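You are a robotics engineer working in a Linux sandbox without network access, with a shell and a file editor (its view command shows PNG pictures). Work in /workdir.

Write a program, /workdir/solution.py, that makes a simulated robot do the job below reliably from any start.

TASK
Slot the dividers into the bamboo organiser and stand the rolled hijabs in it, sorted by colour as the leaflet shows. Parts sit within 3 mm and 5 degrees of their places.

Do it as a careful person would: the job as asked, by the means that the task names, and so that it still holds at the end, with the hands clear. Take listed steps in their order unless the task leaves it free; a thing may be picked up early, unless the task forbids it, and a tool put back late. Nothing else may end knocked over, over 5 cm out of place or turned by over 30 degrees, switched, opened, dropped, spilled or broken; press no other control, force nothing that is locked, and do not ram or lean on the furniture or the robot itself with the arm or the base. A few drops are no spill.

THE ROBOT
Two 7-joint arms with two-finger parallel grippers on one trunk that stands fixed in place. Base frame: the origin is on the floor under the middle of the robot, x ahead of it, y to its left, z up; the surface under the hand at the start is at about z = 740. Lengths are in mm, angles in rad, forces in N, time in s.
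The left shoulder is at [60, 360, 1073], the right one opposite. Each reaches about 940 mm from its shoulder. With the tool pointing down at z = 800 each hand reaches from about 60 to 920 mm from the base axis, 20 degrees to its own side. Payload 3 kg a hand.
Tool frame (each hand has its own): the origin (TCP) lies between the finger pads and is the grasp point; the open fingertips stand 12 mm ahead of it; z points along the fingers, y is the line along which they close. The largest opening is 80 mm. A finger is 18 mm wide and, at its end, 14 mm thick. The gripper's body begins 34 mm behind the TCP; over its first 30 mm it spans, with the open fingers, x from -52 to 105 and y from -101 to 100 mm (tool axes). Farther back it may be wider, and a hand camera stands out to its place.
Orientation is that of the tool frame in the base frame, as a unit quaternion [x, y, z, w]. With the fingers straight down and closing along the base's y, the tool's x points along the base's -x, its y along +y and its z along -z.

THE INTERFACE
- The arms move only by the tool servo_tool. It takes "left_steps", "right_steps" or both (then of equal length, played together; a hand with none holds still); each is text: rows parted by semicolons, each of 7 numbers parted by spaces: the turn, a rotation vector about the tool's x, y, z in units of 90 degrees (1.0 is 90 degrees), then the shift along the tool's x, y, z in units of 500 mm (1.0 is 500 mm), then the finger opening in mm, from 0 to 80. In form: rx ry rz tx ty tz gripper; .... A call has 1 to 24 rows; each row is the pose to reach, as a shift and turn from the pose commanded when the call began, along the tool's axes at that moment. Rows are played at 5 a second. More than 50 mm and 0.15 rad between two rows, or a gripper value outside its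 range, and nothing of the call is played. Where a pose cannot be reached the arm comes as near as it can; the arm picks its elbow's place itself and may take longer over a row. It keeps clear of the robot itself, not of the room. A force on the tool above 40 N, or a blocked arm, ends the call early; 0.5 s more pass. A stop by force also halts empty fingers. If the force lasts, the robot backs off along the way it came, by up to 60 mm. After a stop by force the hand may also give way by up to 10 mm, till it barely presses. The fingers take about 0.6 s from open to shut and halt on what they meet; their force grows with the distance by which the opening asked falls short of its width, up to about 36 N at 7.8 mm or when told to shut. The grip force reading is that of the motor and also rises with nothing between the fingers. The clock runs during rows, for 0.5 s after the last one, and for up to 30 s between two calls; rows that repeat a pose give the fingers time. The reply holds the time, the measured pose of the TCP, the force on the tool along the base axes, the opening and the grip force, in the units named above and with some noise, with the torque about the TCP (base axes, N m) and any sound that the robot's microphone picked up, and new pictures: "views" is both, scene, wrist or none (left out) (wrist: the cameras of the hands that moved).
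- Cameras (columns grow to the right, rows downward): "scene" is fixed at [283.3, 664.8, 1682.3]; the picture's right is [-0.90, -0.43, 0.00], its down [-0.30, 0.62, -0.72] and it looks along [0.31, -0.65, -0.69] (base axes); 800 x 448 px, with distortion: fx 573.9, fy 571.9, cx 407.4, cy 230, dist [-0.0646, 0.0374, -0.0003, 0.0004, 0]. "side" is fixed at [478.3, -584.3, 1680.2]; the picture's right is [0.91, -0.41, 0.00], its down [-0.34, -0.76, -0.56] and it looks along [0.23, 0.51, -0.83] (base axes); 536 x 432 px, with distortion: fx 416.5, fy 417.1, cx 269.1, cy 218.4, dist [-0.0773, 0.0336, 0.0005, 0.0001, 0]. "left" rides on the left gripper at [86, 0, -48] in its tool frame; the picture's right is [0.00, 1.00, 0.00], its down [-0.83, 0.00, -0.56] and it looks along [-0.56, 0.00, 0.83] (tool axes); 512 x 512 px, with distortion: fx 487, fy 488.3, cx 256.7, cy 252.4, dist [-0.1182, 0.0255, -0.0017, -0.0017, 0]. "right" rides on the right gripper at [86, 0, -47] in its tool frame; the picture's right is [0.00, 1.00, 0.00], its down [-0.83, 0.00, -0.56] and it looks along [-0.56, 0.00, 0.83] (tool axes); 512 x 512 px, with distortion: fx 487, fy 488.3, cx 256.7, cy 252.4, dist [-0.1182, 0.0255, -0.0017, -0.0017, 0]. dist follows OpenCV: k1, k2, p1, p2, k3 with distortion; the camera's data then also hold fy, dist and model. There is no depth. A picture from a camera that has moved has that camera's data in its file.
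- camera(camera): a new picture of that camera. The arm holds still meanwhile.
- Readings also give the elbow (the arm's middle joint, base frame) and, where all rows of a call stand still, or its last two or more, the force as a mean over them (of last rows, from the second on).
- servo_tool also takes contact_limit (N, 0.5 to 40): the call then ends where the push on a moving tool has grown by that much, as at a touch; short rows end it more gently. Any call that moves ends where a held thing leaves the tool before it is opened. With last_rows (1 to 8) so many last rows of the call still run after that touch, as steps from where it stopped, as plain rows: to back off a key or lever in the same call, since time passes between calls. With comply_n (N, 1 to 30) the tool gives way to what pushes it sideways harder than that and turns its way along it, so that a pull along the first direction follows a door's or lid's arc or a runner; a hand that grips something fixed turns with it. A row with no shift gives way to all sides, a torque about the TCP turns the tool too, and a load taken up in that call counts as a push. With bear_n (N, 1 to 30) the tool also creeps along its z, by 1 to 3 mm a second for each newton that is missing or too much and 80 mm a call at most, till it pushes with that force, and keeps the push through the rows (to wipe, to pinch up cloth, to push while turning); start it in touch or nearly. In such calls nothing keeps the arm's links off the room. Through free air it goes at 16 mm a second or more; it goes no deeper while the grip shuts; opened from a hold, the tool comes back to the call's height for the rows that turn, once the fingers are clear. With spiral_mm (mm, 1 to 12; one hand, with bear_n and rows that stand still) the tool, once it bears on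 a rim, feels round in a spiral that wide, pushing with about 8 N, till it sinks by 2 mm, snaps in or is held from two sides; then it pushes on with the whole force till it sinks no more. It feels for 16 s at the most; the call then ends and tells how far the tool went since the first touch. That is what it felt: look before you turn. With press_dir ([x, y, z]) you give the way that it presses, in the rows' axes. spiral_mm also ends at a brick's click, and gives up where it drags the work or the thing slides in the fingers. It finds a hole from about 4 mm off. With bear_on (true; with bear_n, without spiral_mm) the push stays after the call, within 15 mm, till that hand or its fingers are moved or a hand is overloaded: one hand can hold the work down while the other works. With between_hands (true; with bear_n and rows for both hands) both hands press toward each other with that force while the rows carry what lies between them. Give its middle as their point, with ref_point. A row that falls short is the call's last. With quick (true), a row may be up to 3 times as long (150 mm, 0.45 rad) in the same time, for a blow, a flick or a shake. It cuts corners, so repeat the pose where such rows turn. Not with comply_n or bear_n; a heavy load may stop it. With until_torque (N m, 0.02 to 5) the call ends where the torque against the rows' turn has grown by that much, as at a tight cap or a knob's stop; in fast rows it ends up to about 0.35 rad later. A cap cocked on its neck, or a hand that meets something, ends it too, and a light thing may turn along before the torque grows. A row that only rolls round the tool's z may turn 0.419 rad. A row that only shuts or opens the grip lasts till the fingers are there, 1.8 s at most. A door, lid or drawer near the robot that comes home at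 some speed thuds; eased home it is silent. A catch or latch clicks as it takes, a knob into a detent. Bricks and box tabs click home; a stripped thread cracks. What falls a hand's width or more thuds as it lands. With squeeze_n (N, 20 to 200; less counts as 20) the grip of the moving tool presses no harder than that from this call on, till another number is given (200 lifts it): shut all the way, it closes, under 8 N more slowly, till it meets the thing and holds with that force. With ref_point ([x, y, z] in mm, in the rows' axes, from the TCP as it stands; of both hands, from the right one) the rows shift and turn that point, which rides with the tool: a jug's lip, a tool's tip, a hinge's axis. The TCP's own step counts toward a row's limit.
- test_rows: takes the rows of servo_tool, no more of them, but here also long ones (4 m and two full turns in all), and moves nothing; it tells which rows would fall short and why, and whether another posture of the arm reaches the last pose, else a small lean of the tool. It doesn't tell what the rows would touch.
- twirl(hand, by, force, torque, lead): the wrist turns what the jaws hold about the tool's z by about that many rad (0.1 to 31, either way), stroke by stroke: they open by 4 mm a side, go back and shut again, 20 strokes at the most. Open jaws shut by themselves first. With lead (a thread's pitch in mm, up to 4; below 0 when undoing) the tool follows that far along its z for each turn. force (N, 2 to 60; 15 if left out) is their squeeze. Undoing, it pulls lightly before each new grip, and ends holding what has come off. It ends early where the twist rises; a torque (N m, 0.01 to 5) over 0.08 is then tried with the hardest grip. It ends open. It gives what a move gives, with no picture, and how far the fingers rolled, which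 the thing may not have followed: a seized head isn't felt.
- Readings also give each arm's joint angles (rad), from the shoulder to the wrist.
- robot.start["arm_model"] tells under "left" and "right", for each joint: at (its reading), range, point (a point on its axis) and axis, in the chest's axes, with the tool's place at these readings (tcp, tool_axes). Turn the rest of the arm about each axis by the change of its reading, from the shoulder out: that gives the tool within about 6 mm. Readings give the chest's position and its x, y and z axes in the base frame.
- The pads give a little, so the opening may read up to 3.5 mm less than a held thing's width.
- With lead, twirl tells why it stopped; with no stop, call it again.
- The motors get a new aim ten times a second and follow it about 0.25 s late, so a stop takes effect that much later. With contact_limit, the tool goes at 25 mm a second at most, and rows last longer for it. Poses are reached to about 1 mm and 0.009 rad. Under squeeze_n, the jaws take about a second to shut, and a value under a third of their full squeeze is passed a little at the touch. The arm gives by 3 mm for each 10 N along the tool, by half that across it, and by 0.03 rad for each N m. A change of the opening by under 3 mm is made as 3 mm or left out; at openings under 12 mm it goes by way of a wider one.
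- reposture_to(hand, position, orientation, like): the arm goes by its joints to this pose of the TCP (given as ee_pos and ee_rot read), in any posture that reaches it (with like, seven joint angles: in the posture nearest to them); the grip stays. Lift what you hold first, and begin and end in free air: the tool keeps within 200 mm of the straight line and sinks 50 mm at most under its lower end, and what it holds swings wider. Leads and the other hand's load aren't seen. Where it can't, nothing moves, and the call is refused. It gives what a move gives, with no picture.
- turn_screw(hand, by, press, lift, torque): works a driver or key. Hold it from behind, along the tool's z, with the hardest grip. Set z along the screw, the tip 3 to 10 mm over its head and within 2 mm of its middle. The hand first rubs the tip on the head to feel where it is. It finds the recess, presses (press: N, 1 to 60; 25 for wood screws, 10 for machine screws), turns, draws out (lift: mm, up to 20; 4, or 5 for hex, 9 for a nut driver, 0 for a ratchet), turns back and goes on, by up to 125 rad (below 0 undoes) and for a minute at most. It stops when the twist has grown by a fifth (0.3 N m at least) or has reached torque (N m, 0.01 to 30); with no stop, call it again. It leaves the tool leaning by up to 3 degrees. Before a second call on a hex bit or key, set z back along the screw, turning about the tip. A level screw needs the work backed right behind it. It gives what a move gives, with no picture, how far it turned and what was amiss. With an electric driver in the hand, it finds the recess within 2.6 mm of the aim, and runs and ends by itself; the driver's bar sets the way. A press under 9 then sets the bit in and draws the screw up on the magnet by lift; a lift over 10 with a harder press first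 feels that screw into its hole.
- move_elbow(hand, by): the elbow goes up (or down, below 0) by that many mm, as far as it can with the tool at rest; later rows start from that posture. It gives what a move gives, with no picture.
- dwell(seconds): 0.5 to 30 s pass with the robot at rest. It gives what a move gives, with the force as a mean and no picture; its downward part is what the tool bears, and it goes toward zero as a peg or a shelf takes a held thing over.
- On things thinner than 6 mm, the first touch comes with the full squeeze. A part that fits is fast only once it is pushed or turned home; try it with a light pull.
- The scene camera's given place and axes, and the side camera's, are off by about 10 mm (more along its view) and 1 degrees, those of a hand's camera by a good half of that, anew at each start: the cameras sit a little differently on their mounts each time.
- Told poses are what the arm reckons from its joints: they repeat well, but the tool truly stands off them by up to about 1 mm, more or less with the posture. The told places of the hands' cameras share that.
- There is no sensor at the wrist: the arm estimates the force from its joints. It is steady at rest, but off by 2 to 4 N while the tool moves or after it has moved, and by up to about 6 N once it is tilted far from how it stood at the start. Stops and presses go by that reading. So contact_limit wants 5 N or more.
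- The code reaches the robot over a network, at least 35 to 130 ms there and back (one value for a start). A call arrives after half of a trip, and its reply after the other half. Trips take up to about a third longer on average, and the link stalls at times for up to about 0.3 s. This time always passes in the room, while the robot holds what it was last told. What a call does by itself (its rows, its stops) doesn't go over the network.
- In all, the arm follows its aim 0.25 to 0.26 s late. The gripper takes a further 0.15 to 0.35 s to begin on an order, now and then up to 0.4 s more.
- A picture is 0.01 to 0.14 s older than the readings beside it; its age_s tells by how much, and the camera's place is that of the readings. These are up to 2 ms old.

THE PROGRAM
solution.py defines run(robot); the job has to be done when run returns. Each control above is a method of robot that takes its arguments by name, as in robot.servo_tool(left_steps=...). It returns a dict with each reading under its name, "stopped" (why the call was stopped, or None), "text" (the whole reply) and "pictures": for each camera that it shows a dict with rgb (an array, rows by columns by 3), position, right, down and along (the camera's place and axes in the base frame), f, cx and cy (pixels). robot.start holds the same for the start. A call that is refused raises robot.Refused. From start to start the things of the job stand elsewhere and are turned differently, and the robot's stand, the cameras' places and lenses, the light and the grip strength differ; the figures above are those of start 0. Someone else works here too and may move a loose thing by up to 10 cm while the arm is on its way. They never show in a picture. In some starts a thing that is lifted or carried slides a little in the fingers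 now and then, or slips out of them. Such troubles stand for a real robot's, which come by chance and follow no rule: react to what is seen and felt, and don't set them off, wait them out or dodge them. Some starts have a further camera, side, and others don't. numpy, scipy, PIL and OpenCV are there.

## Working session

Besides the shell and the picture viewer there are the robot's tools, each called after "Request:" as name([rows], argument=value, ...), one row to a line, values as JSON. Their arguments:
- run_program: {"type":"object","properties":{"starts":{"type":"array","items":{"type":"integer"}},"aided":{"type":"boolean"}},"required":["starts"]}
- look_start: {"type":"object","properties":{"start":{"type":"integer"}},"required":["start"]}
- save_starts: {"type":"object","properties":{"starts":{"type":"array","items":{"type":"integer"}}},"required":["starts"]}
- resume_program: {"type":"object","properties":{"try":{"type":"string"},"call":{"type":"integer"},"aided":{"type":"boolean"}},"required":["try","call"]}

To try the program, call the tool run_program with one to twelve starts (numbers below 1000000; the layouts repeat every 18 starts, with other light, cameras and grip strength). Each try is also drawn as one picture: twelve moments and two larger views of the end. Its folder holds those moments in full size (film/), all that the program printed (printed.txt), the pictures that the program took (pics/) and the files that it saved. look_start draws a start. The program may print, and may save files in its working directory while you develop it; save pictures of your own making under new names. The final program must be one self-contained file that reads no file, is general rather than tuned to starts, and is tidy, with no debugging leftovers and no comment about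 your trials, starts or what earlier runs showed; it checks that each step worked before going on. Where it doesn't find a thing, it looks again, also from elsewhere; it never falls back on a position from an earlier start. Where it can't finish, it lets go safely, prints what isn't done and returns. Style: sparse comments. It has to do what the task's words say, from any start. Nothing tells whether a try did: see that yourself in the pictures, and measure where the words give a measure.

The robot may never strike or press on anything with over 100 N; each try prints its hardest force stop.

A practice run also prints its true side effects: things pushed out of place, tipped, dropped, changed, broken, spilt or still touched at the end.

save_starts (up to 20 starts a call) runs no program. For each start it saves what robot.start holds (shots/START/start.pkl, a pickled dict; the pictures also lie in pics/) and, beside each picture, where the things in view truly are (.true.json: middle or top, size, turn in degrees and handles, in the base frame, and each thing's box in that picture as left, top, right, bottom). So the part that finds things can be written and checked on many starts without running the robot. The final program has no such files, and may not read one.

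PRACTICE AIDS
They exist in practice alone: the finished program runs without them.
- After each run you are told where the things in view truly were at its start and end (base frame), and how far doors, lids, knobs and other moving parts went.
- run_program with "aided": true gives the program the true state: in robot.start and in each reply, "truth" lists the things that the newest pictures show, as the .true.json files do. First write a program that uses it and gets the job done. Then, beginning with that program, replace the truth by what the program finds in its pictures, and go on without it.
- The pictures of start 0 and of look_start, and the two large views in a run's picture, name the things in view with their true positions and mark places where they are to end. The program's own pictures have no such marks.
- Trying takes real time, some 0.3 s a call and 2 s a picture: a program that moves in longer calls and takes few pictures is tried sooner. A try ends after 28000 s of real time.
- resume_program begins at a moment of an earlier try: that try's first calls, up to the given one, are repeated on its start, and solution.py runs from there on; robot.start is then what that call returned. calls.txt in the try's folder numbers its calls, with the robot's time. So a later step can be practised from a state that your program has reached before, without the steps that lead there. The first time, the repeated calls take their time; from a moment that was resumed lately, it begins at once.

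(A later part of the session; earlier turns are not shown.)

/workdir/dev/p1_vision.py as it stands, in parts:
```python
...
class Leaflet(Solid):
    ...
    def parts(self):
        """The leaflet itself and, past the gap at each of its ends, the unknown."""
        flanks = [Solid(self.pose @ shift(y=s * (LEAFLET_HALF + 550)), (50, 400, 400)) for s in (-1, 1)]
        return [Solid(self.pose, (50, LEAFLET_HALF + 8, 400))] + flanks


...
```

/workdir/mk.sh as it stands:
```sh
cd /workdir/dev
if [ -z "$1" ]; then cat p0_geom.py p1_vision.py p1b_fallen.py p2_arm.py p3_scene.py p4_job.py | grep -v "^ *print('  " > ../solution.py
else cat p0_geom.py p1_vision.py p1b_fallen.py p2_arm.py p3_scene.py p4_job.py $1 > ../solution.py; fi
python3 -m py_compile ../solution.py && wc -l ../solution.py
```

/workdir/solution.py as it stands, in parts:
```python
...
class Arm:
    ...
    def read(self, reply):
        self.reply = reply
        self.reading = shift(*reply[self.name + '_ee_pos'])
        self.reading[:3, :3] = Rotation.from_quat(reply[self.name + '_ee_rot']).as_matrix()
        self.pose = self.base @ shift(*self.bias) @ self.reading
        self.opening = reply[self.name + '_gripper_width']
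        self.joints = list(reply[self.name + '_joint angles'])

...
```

```bash
cd /workdir; sed -n 421,838p dev/p4_job.py
```

```text
                best = max(best, (np.sum(~hidden) + min(aside, 120), pose), key=lambda entry: entry[0])
        require(best[1] is not None, "the groove can't be watched")
        self.travel(spotter, best[1], 80)

    def pinch(self, arm, divider, hold, lean, opening):
        """From above a divider's top edge, takes it by its faces."""
        view, other, before = arm.look(), self.other(arm), divider.pose
        others = self.scene.rolls + self.scene.tray.parts() + hand_solids(other.pose, other.opening)
        share, visible = fit_top_edge(view, divider, min(opening, 32) / 3, others)
        print('   hover', arm.name, round(share, 2), visible, hold[0, 3], lean)
        if share < 0.45 or visible < 30:
            divider.pose = before
        straddle, grasp = leaned(divider, hold, lean)
        if share < 0.45 and (divider.racked or visible > 60):
            self.shun(arm, grasp, 'it has been moved')
        arm.move(grip=opening)
        self.reach(arm, leaned(divider, hold, lean, 22)[0], goal=grasp)
        self.reach(arm, straddle, goal=grasp, step=3, contact_limit=8)
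        if abs(lean) > 12:
            self.reach(arm, grasp, step=3, contact_limit=10)
        arm.move(grasp, grip=0, step=2, rest=5)
        if not 1.5 < arm.opening < 6:
            self.shun(arm, grasp, 'the grip missed it')
        divider.pose = arm.pose @ inv(hold)
        arm.take(divider)

    def lift_divider(self, divider, groove):
        """Takes a divider, first moving any rolls that are in the way; False if the hand can't get at it."""
        scene = self.scene
        _, arm, hold, lean = self.plan_divider(divider, groove)
        while arm is None:
            if not self.make_room(divider, lambda but: self.plan_divider(divider, groove, but)):
                require(divider.racked or not self.slide(divider, groove), 'it had to be slid clear first')
                return False
            _, arm, hold, lean = self.plan_divider(divider, groove)
        self.overlook_tray(arm)
        print('   lift', divider.racked, divider.at, round(slant(divider.pose @ FLIP)), arm.name, round(_, 1), lean, hold[:3, 2], hold[0, 3])
        if lean is None:
            grasp = divider.pose @ hold
            self.travel(arm, backed(grasp, 30), 70, goal=grasp)
            arm.move(grasp, step=2, contact_limit=7)
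            arm.move(grip=0)
            print('   edges', arm.opening, arm.pose[:3, 3] - grasp[:3, 3])
            if not 30 < arm.opening < 60:
                self.shun(arm, grasp, 'the grip missed it')
            arm.take(divider)
            arm.in_hand[1, 3] = 0
            way, usable = raised(arm.aim, 30), abs(hold[2, 2]) < 0.14 and arm.opening > 54
        else:
            hover, grasp = leaned(divider, hold, lean, 70)
            self.travel(arm, hover, 80, goal=grasp)
            if divider.racked:
                self.post_spotter(arm, divider, hold, groove)
            self.pinch(arm, divider, hold, lean, astride(lean))
            way, usable = leaned(divider, hold, 0, 20)[0], hold[2, 3] > 0
        if not divider.racked:
            scene.lost_dividers.pop()
        self.reach(arm, way, step=10)
        require(usable, 'it has to be laid flat first')
        return True

    def slide(self, divider, groove):
        """Slides a fallen divider clear of what hems it in; False if there is no way to."""
        _, arm, pose, way = self.plan_slide(divider, groove)
        while arm is None:
            if not self.make_room(divider, lambda but: self.plan_slide(divider, groove, but)):
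                return False
            _, arm, pose, way = self.plan_slide(divider, groove)
        print('   slide', arm.name, round(_, 1), pose[:3, 3], way)
        self.park(self.other(arm))
        self.travel(arm, backed(pose, 40), 0, goal=pose)
        arm.move(raised(pose, -6), step=3, contact_limit=7)
        print('   touch', arm.pose[:3, 3] - pose[:3, 3], arm.reply[arm.name + '_ft_force'])
        arm.move(shift(*way) @ arm.aim, step=5, bear_n=7)
        print('   slid', arm.pose[:3, 3] - pose[:3, 3], arm.reply[arm.name + '_ft_force'])
        self.scene.lost_dividers[-1] = divider.at + way
        self.reach(arm, backed(arm.aim, 50), step=12)
        return True

    def lay_divider(self, arm):
        """Puts the held divider down on a free part of the table, so that it comes to lie flat."""
        divider, hold, solids = arm.held, inv(arm.in_hand), self.scene.obstacles([arm.held])
        rest = min((turn('x', swing) for swing in range(0, 360, 5) if abs(wrap(swing, 180)) >= 30),
                   key=lambda pose: slant(pose @ hold))
        tips = carry(rest @ hold, hand_points(76)[0])
        rest = raised(rest, -min(Divider(rest, divider.is_long).lowest, tips[:, 2].min()))
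        best = NO_PLAN[:2]
        for (rank, spot), yaw in itertools.product(enumerate(self.scene.free_spots(divider.at, 90)[:120:4]),
                                                   range(0, 360, 30)):
            place = shift(*spot) @ turn('z', yaw) @ rest
            gap = min(solid.distance(Divider(place, divider.is_long).face()).min() for solid in solids)
            total = rank / 5 + 200 / gap if gap > 5 else np.inf
            if total < best[0]:
                total += self.cost(arm, place @ hold, 76, [divider], 13)
            if total < best[0]:
                best = (total, place)
        require(best[1] is not None, 'there is no room to put it down')
        self.lay(arm, best[1], 76)

    def hand_over(self, arm, groove):
        """Passes a divider that is held by its edges to the other hand, which takes it by its faces."""
        taker, divider = self.other(arm), arm.held
        _, pose, hold = self.plan_handover(arm, groove)
        require(hold is not None, "it can't be handed over")
        self.park(taker)
        self.travel(arm, pose @ inv(arm.in_hand), height=1010)
        divider.pose = arm.pose @ arm.in_hand
        self.travel(taker, leaned(divider, hold, 0, 70)[0], 80, goal=divider.pose @ hold)
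        view, others = taker.look(), hand_solids(arm.pose, arm.opening)
        swung = [Divider(arm.pose @ turn('y', swing) @ arm.in_hand, divider.is_long) for swing in span(21, 3)]
        shares, visible = np.transpose([fit_top_edge(view, guess, 5, others) for guess in swung])
        divider.pose = swung[np.argmax(shares * visible ** 0.25)].pose
        arm.in_hand = inv(arm.pose) @ divider.pose
        self.reach(taker, leaned(divider, hold, 0, 70)[0], goal=divider.pose @ hold)
        self.pinch(taker, divider, hold, 0, 32)
        arm.release(76)
        self.reach(arm, backed(arm.aim, 70), step=15)
        self.park(arm)

    def spot(self, arm):
        """This hand's own view of its work, and the other's in this hand's reckoning."""
        own, view = arm.look(), self.other(arm).look()
        view.blockers += hand_solids(arm.pose, arm.opening)
        require(self.scene.refine_tray(own) and self.scene.anchor(view), 'the organiser has been moved')
        return own, view

    def measure_hold(self, arm):
        """Finds how the divider has slid or turned between the fingers."""
        scene, divider = self.scene, arm.held
        view = self.spot(arm)[1]
        others = scene.solids([divider])
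        for wide in (3, 1):
            search_edges([view], divider, {0: wide * span(4, 0.5), 2: wide * span(5, 0.5),
                                           4: wide * span(0.07, 0.005)}, others)
        share, _ = fit_edges([view], divider, (5, 0, 5, 0, 0.06, 0), others)
        print('   hold', round(share, 2), _)
        require(share > 0.5, "it isn't seen in the hand")
        arm.in_hand = inv(arm.pose) @ divider.pose

    def insert(self, arm, groove):
        """Slides the held divider down its grooves; it is still held afterwards."""
        scene, divider = self.scene, arm.held
        place = self.plan_seat(arm, divider, inv(arm.in_hand), groove)[1]

        def hand(above, nudge=(0, 0)):
            return raised(scene.tray.pose @ place @ shift(*nudge), above) @ inv(arm.in_hand)

        divider.pose = arm.aim @ arm.in_hand
        start = raised(arm.aim, max(0, RIM + 51 - divider.lowest))
        height = max(start[2, 3], at_height(hand(0), 912)[2, 3])
        halfway = shift(*(hand(0) - start)[:2, 3] / 2) @ start
        self.reach(arm, start, halfway, at_height(hand(0), height), hand(88), goal=hand(0), rest=1)
        for nudge in ((0, 0), (0, 0), (0, 1.2), (0, -1.2), (1.2, 0), (-1.2, 0)):
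            for _ in range(3):
                self.measure_hold(arm)
                off = apart(arm.pose, hand(88))
                print('   off', untwist(inv(raised(scene.tray.pose @ place, 88)) @ divider.pose) * [1, 1, 1, 57, 57, 57])
                if off[0] < 3 and off[1] < 1.5:
                    break
                self.reach(arm, hand(88), rest=1)
            self.reach(arm, hand(64, nudge), step=10, rest=1)
            arm.settle(hand(64, nudge), 0.6)
            entered, before = arm.move(hand(46, nudge), step=2, contact_limit=8), arm.in_hand
            self.measure_hold(arm)
            print('   entry', apart(before, arm.in_hand))
            if entered and apart(before, arm.in_hand)[1] < 1.5:
                arm.move(raised(arm.aim, -45.5), step=4, contact_limit=10)
                if arm.pose[2, 3] < hand(16)[2, 3]:
                    return
            print('  NOTE entry failed', nudge)
            self.reach(arm, at_height(arm.aim, hand(88)[2, 3]), step=10, rest=1)
        raise Trouble("it didn't go into its grooves")

    def slot(self, is_long, groove):
        scene = self.scene
        if not self.holder() and scene.lost_dividers:
            divider, seated = self.find_lost_divider(is_long, groove)
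            if seated:
                return scene.fit(divider, groove)
            scene.lying.append(divider)
            print('   found', divider.at, round(slant(divider.pose @ FLIP)))
            require(self.lift_divider(divider, groove) or not scene.over_tray(divider), "the hand can't get at it")
        if self.holder() and self.holder().holds_askew:
            self.hand_over(self.holder(), groove)
        arm = self.holder()
        if arm:
            self.park(arm)
            self.post_spotter(arm, arm.held, inv(arm.in_hand), groove)
        else:
            require(self.lift_divider(self.find_divider(is_long), groove), "the hand can't get at it")
            arm = self.holder()
        divider = arm.held
        self.insert(arm, groove)
        arm.release(18)
        scene.lose(divider)
        self.reach(arm, raised(arm.aim, 110), rest=1)
        require(scene.seated(self.spot(arm), is_long, groove), "it isn't right down in its grooves")
        scene.fit(divider, groove)

    # rolls

    def plan_stand(self, arm, roll, hold, place):
        """The cost of the best turn for standing a held roll down, with the fingers on a diagonal, and that turn."""
        diagonal = 45 - heading(hold @ FLIP)
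        return min((self.cost(arm, place @ turn('z', diagonal + yaw) @ hold, 60, [roll]), diagonal + yaw)
                   for yaw in range(0, 360, 90))

    def plan_roll(self, roll, place):
        """The best (cost, arm, hold) for taking a standing roll to this place, or to any."""
        best = NO_PLAN[:3]
        for arm, pitch in itertools.product(self.arms, (0, 6, 12, 18)):
            hold = tool((0, 0, ROLL_HALF[2] - 17), 0, pitch)
            base = pitch / 4 - arm.side * roll.at[1] / 300
            if base > best[0]:
                continue
            cost, yaw = min((self.cost(arm, roll.pose @ turn('z', yaw) @ hold, 66, [roll]), yaw)
                            for yaw in range(0, 360, 15))
            total = base + cost + (0 if place is None else self.plan_stand(arm, roll, hold, place)[0])
            if total < best[0]:
                best = (total, arm, turn('z', yaw) @ hold)
        return best

    def plan_aside(self, arm, roll, hold, away_from=None):
        """The best (cost, pose) on the table for a held roll: standing, or else ready to be turned further up."""
        tipped, rest = resting(hold)
        spin = turn('z', -np.degrees(np.arctan2(hold[1, 2], hold[0, 2])))
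        next_hold = tool((0, 0, 29 if tipped == 90 else -29), 0, tipped - 45)
        spots = [spot for spot in self.scene.free_spots(roll.at, 62 if slant(hold) < 20 else 80)
                 if away_from is None or away_from.distance(spot) > 150]
        best = NO_PLAN[:2]
        for (rank, spot), yaw in itertools.product(enumerate(spots[:150:5]), range(0, 360, 30)):
            place, total = shift(*spot) @ turn('z', yaw) @ rest, rank / 5
            if total < best[0]:
                total += self.cost(arm, place @ spin @ hold, 66, [roll])
            if total < best[0] and tipped:
                total += min(self.cost(either, place @ next_hold, 66, [roll]) for either in self.arms)
            if total < best[0]:
                best = (total, place @ spin)
        return best

    def plan_fallen(self, roll, but=()):
        """The best (cost, arm, hold) for taking a fallen roll and putting it down nearer to standing."""
        plans = []
        for arm, (drawback, hold) in itertools.product(self.arms, fallen_holds(roll)):
            grasp = roll.pose @ hold
            cost = drawback + slant(grasp) / 25 + 4 * abs(grasp[2, 1]) + self.cost(arm, grasp, 66, [roll, *but])
            plans.append((cost, arm, hold))
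        plans.sort(key=lambda plan: plan[0])
        return next((plan for plan in plans[:30] if plan[0] < np.inf
                     and (but or self.plan_aside(plan[1], roll, plan[2])[0] < np.inf)), NO_PLAN[:3])

    def grip_roll(self, arm, roll, hold):
        grasp = roll.pose @ hold
        self.reach(arm, grasp, step=5, contact_limit=8)
        arm.move(grip=0)
        if not 43 < arm.opening < 51:
            self.scene.lose(roll)
            self.shun(arm, grasp, 'the grip missed it')
        arm.take(roll)
        arm.in_hand[1, 3] = 0
        return arm

    def turn_up(self, roll):
        """Brings a fallen roll a step nearer to standing on the table."""
        _, arm, hold = self.plan_fallen(roll)
        if arm is None:
            return require(self.make_room(roll, lambda but: self.plan_fallen(roll, but)), "the hand can't get at it")
        print('   fallen', roll.colour, roll.at, round(slant(roll.pose @ FLIP)), arm.name, round(_, 1), round(slant(hold)), round(slant(roll.pose @ hold)))
        self.park(self.other(arm))
        self.travel(arm, backed(roll.pose @ hold, 55), 66, goal=roll.pose @ hold)
        self.grip_roll(arm, roll, hold)
        self.reach(arm, raised(arm.aim, 40), step=10)
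        self.put_aside(arm)

    def fetch_roll(self, colour, place=None):
        scene = self.scene
        roll = self.find_roll(colour)
        _, arm, hold = self.plan_roll(roll, None if place is None else scene.tray.pose @ place)
        if arm is None and place is not None:
            self.clear_away(colour)
            raise Trouble("one hand can't take it all the way")
        require(arm, "the hand can't get at it")
        self.park(self.other(arm))
        self.travel(arm, raised(roll.pose @ hold, 75), 66)
        expected = roll.at
        scene.note_rolls(arm.look())
        if roll.seen_in < scene.pictures:
            scene.forget(roll)
        require(scene.roll(colour) is roll and np.linalg.norm(roll.at - expected) < 8, 'it has been moved')
        self.reach(arm, raised(roll.pose @ hold, 36))
        return self.grip_roll(arm, roll, hold)

    def put_aside(self, arm, away_from=None):
        place = self.plan_aside(arm, arm.held, inv(arm.in_hand), away_from)[1]
        require(place is not None, 'there is no room to put it down')
        self.lay(arm, place)

    def clear_away(self, colour, away_from=None):
        self.put_aside(self.fetch_roll(colour), away_from)
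        self.find_roll(colour)

    def set_down(self, arm, cell):
        scene, roll = self.scene, arm.held
        place = cell @ turn('z', self.plan_stand(arm, roll, inv(arm.in_hand), scene.tray.pose @ cell)[1])

        def hand(above):
            return raised(scene.tray.pose @ place, above) @ inv(arm.in_hand)

        self.travel(arm, at_height(hand(0), 932), height=932)
        self.reach(arm, hand(88), rest=1)
        require(scene.refine_tray(arm.look()), 'the organiser has been moved')
        self.reach(arm, hand(68), step=10)
        if arm.move(hand(3), step=4, contact_limit=10, rest=1):
            arm.settle(hand(3))
            arm.move(hand(0.3), contact_limit=10)
        require(arm.pose[2, 3] < hand(25)[2, 3], "it didn't go into its cell")
        arm.release(60)
        roll.pose = shift(*(scene.tray.pose @ place)[:3, 3])
        self.reach(arm, raised(arm.aim, 60))

    def misplacement(self, roll, colour):
        return np.linalg.norm(roll.at - (self.scene.tray.pose @ CELLS[colour])[:3, 3])

    def stand(self, colour):
        scene = self.scene
        for roll in scene.rolls:
            if roll.colour not in (colour, None) and self.misplacement(roll, colour) < 30:
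                self.clear_away(roll.colour)
        arm = self.fetch_roll(colour, CELLS[colour])
        self.set_down(arm, CELLS[colour])
        scene.note_rolls(self.overlook_tray(arm))
        roll = scene.roll(colour)
        require(roll and roll.seen_in == scene.pictures, "it isn't seen standing in its cell")
        print('   placed', colour, self.misplacement(roll, colour))
        require(self.misplacement(roll, colour) < 1.7, "it doesn't stand in the middle of its cell")

    def check_rolls(self):
        self.scene.note_rolls(self.overlook_tray(self.nearer(self.scene.tray.at)))
        for colour in CELLS:
            roll = self.find_roll(colour)
            print('   check', colour, self.misplacement(roll, colour))
            if self.misplacement(roll, colour) > 2.1:
                self.stand(colour)

    # the whole

    def withdraw(self):
        for arm in sorted(self.arms, key=lambda a: (a.held is not None, -a.aim[2, 3])):
            low = arm.aim[2, 3] < TRAVEL - 25
            if not arm.held and (low or self.holder()):
                if arm.grip < arm.opening - 1:
                    arm.move(grip=arm.opening + 12)
                arm.move(backed(arm.aim, 45), step=15)
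            if arm.aim[2, 3] < TRAVEL - 25:
                arm.move(at_height(arm.aim, TRAVEL), step=20)
            if not arm.held and arm.aim[2, 3] >= TRAVEL - 25:
                arm.move(arm.home)
                arm.unwind()

    def recover(self):
        """After a step has failed: hands up, the tray found afresh, and every roll standing."""
        self.withdraw()
        if self.scene.leaflet:
            arm = self.holder()
            self.overlook_tray(self.other(arm) if arm else self.nearer(self.scene.tray.at))
            if arm and isinstance(arm.held, Roll):
                self.put_aside(arm)
            elif arm and arm.holds_askew:
                self.lay_divider(arm)
            for colour in list(self.scene.strays):
                self.find_roll(colour)

    def insist(self, step, *arguments):
        """Tries a step till it works; gives the last trouble if it never does."""
        for attempt in range(ATTEMPTS):
            try:
                if attempt:
                    self.recover()
                step(*arguments)
                return None
            except Exception as error:
                trouble = error
                print('  NOTE', step.__name__, arguments[:1], trouble, '' if isinstance(error, Trouble) else traceback.format_exc())
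                if isinstance(trouble, Dropped):
                    self.scene.lose(trouble.thing)
        return trouble

    def retire(self):
        """Puts down whatever is still held, and takes the hands away."""
        self.withdraw()
        arm = self.holder()
        if arm and isinstance(arm.held, Roll):
            self.put_aside(arm)
        elif arm and arm.came_from[2, 3] < RIM + 60 and self.cost(
                arm, arm.came_from @ inv(arm.in_hand), arm.opening + 16, [arm.held], 13) < np.inf:
            self.lay(arm, arm.came_from)
        elif arm:
            self.lay_divider(arm)
        for arm in self.arms:
            self.park(arm)

    def do(self):
        steps = [('looking over the table', self.survey)]
        steps += [('slotting divider %d' % (n + 1), self.slot, *groove) for n, groove in enumerate(GROOVES)]
        steps += [('standing the %s hijab' % colour, self.stand, colour) for colour in CELLS]
        steps += [('checking the hijabs', self.check_rolls)]
        for done, (_, step, *arguments) in enumerate(steps):
            trouble = self.insist(step, *arguments)
            if trouble:
                print('Not done: %s (%s).' % (', '.join(left[0] for left in steps[done:]), trouble))
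                break
        trouble = self.insist(self.retire)
        if trouble:
            print('Not done: taking the hands away (%s).' % trouble)


def run(robot):
    Job(robot).do()
```

View /workdir/start0/pics/000_scene.png

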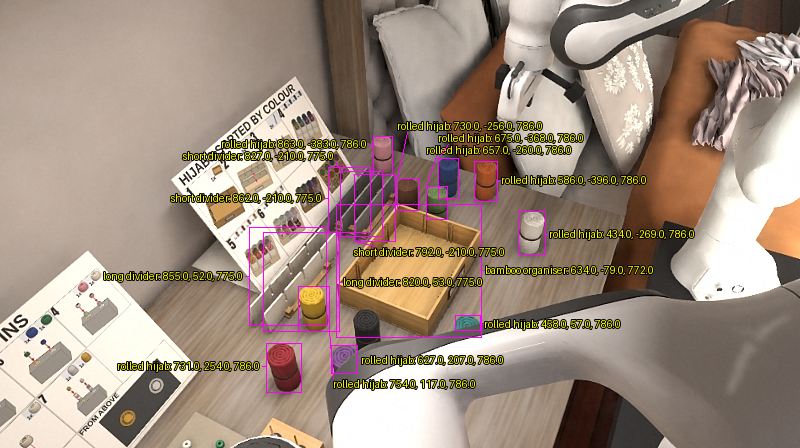

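```bash
cd /workdir; ls shots | head -50; ls runs | tail -5; cat dev/exE.py; cat dev/f.sh
```

```text
0
1
10
11
12
13
14
15
16
17
2
3
4
5
6
7
8
9
036_start16
036_start2
036_start3
036_start5
036_start7
_insert = Job.insert; _SEEN = set(); _R = []
def _xinsert(self, arm, groove):
    if not _R: _R.append(np.random.default_rng(int(abs(self.scene.tray.at[0]) * 1000)))
    n = len(self.scene.tray.dividers); d = arm.held
    if n not in _SEEN and d.racked:
        _SEEN.add(n); r = _R[0]
        start = raised(arm.aim, RIM + 51 - Divider(arm.aim @ arm.in_hand, d.is_long).lowest)
        toward = shift(*unit((self.scene.tray.at - start[:3, 3])[:2]) * 45) @ start
        poses = arm.between(arm.aim, start, 45) + [toward]
        k = int(r.choice([0, 1, 1, 2, 2]))
        held, arm.held = arm.held, None
        arm.move(*poses[:k + 1], step=50) if k < 2 else arm.move(*poses[:-1], shift(*unit((self.scene.tray.at - start[:3, 3])[:2]) * r.uniform(3, 30)) @ start, step=50)
        print('   FORCED', n, k, arm.pose[:3, 3])
        arm.move(grip=r.uniform(7, 14)); arm.held = held; arm.move(grip=0)
    return _insert(self, arm, groove)
Job.insert = _xinsert
Job.stand = Job.check_rolls = lambda *a: None
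for r in "$@"; do echo == $r; grep -v ' look ' /workdir/runs/$r/dbg.txt | grep -v -E '^   (seated|hover|hold|off|entry|ERR|check|placed|wrist|lift True|seated)|^FINAL|slipped out|lay stopped|lift_divider stopped' | sed 's/stopped in row.*as asked;.*got/touch/' | cut -c1-130 | uniq -c | sed 's/^ *1 //' ; done
```

```bash
cd /workdir; sed -i 's/LEAFLET_HALF + 550/LEAFLET_HALF + 580/' dev/p1_vision.py; sh mk.sh; awk 'length>120{print FILENAME": "FNR}' solution.py; grep -n "print(\|traceback\|open(\|pickle" solution.py; python3 -m pyflakes solution.py 2>&1 | head; python3 - <<'E'
import ast,re,collections
src=open('/workdir/solution.py').read()
t=ast.parse(src)
names=collections.Counter(re.findall(r'[A-Za-z_]\w*',src))
for n in ast.walk(t):
    if isinstance(n,(ast.FunctionDef,ast.ClassDef)) and names[n.name]<2: print('unused def',n.name)
    if isinstance(n,ast.FunctionDef):
        st={x.id for x in ast.walk(n) if isinstance(x,ast.Name) and isinstance(x.ctx,ast.Store)}|{a.arg for a in n.args.args}
        ld={x.id for x in ast.walk(n) if isinstance(x,ast.Name) and isinstance(x.ctx,ast.Load)}
        u=st-ld-{'_','self'}
        if u: print(n.name,u)
for n in t.body:
    if isinstance(n,ast.Assign):
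        for x in ast.walk(n.targets[0]):
            if isinstance(x,ast.Name) and names[x.id]<2: print('unused const',x.id)
attrs=collections.Counter(x.attr for x in ast.walk(t) if isinstance(x,ast.Attribute) and isinstance(x.ctx,ast.Load))
for x in ast.walk(t):
    if isinstance(x,ast.Attribute) and isinstance(x.ctx,ast.Store) and not attrs[x.attr]: print('attr never read',x.attr)
E
sed -n '/^class Arm/,/def picture/p' solution.py
```

```text
2102 ../solution.py
2094:                print('Not done: %s (%s).' % (', '.join(left[0] for left in steps[done:]), trouble))
2098:            print('Not done: taking the hands away (%s).' % trouble)
python3.13: No module named pyflakes
unused def run
edges {'eye'}
find {'place'}
class Arm:
    def __init__(self, robot, name):
        self.robot, self.name = robot, name
        self.side = 1 if name == 'left' else -1
        self.home = tool((520, self.side * 490, 1080))
        self.base, self.mount, self.bias = np.eye(4), np.eye(4), np.zeros(3)
        self.held = self.in_hand = self.held_width = self.came_from = None
        self.sightings = []
        model = robot.start['arm_model'][name]
        chest = shift(*robot.start['chest position'])
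        chest[:3, :3] = np.array(robot.start['chest axes']).T
        joints = carry(chest, model['point'])
        self.shoulder = joints[0]
        self.span = np.linalg.norm(joints[3] - joints[0]) + np.linalg.norm(joints[5] - joints[3])
        self.read(robot.start)
        wrist = carry(inv(self.pose), joints[5])
        self.wrist_back, self.wrist_out = -wrist[2], np.hypot(wrist[0], wrist[1])
        self.aim = self.pose
        self.grip = min(self.opening, 80.0)
        self.first_posture = self.joints
        self.camera = inv(self.pose) @ View(self.picture()).told

    def read(self, reply):
        self.reply = reply
        self.reading = shift(*reply[self.name + '_ee_pos'])
        self.reading[:3, :3] = Rotation.from_quat(reply[self.name + '_ee_rot']).as_matrix()
        self.pose = self.base @ shift(*self.bias) @ self.reading
        self.opening = reply[self.name + '_gripper_width']
        self.joints = list(reply[self.name + '_joint angles'])

    def picture(self):
```

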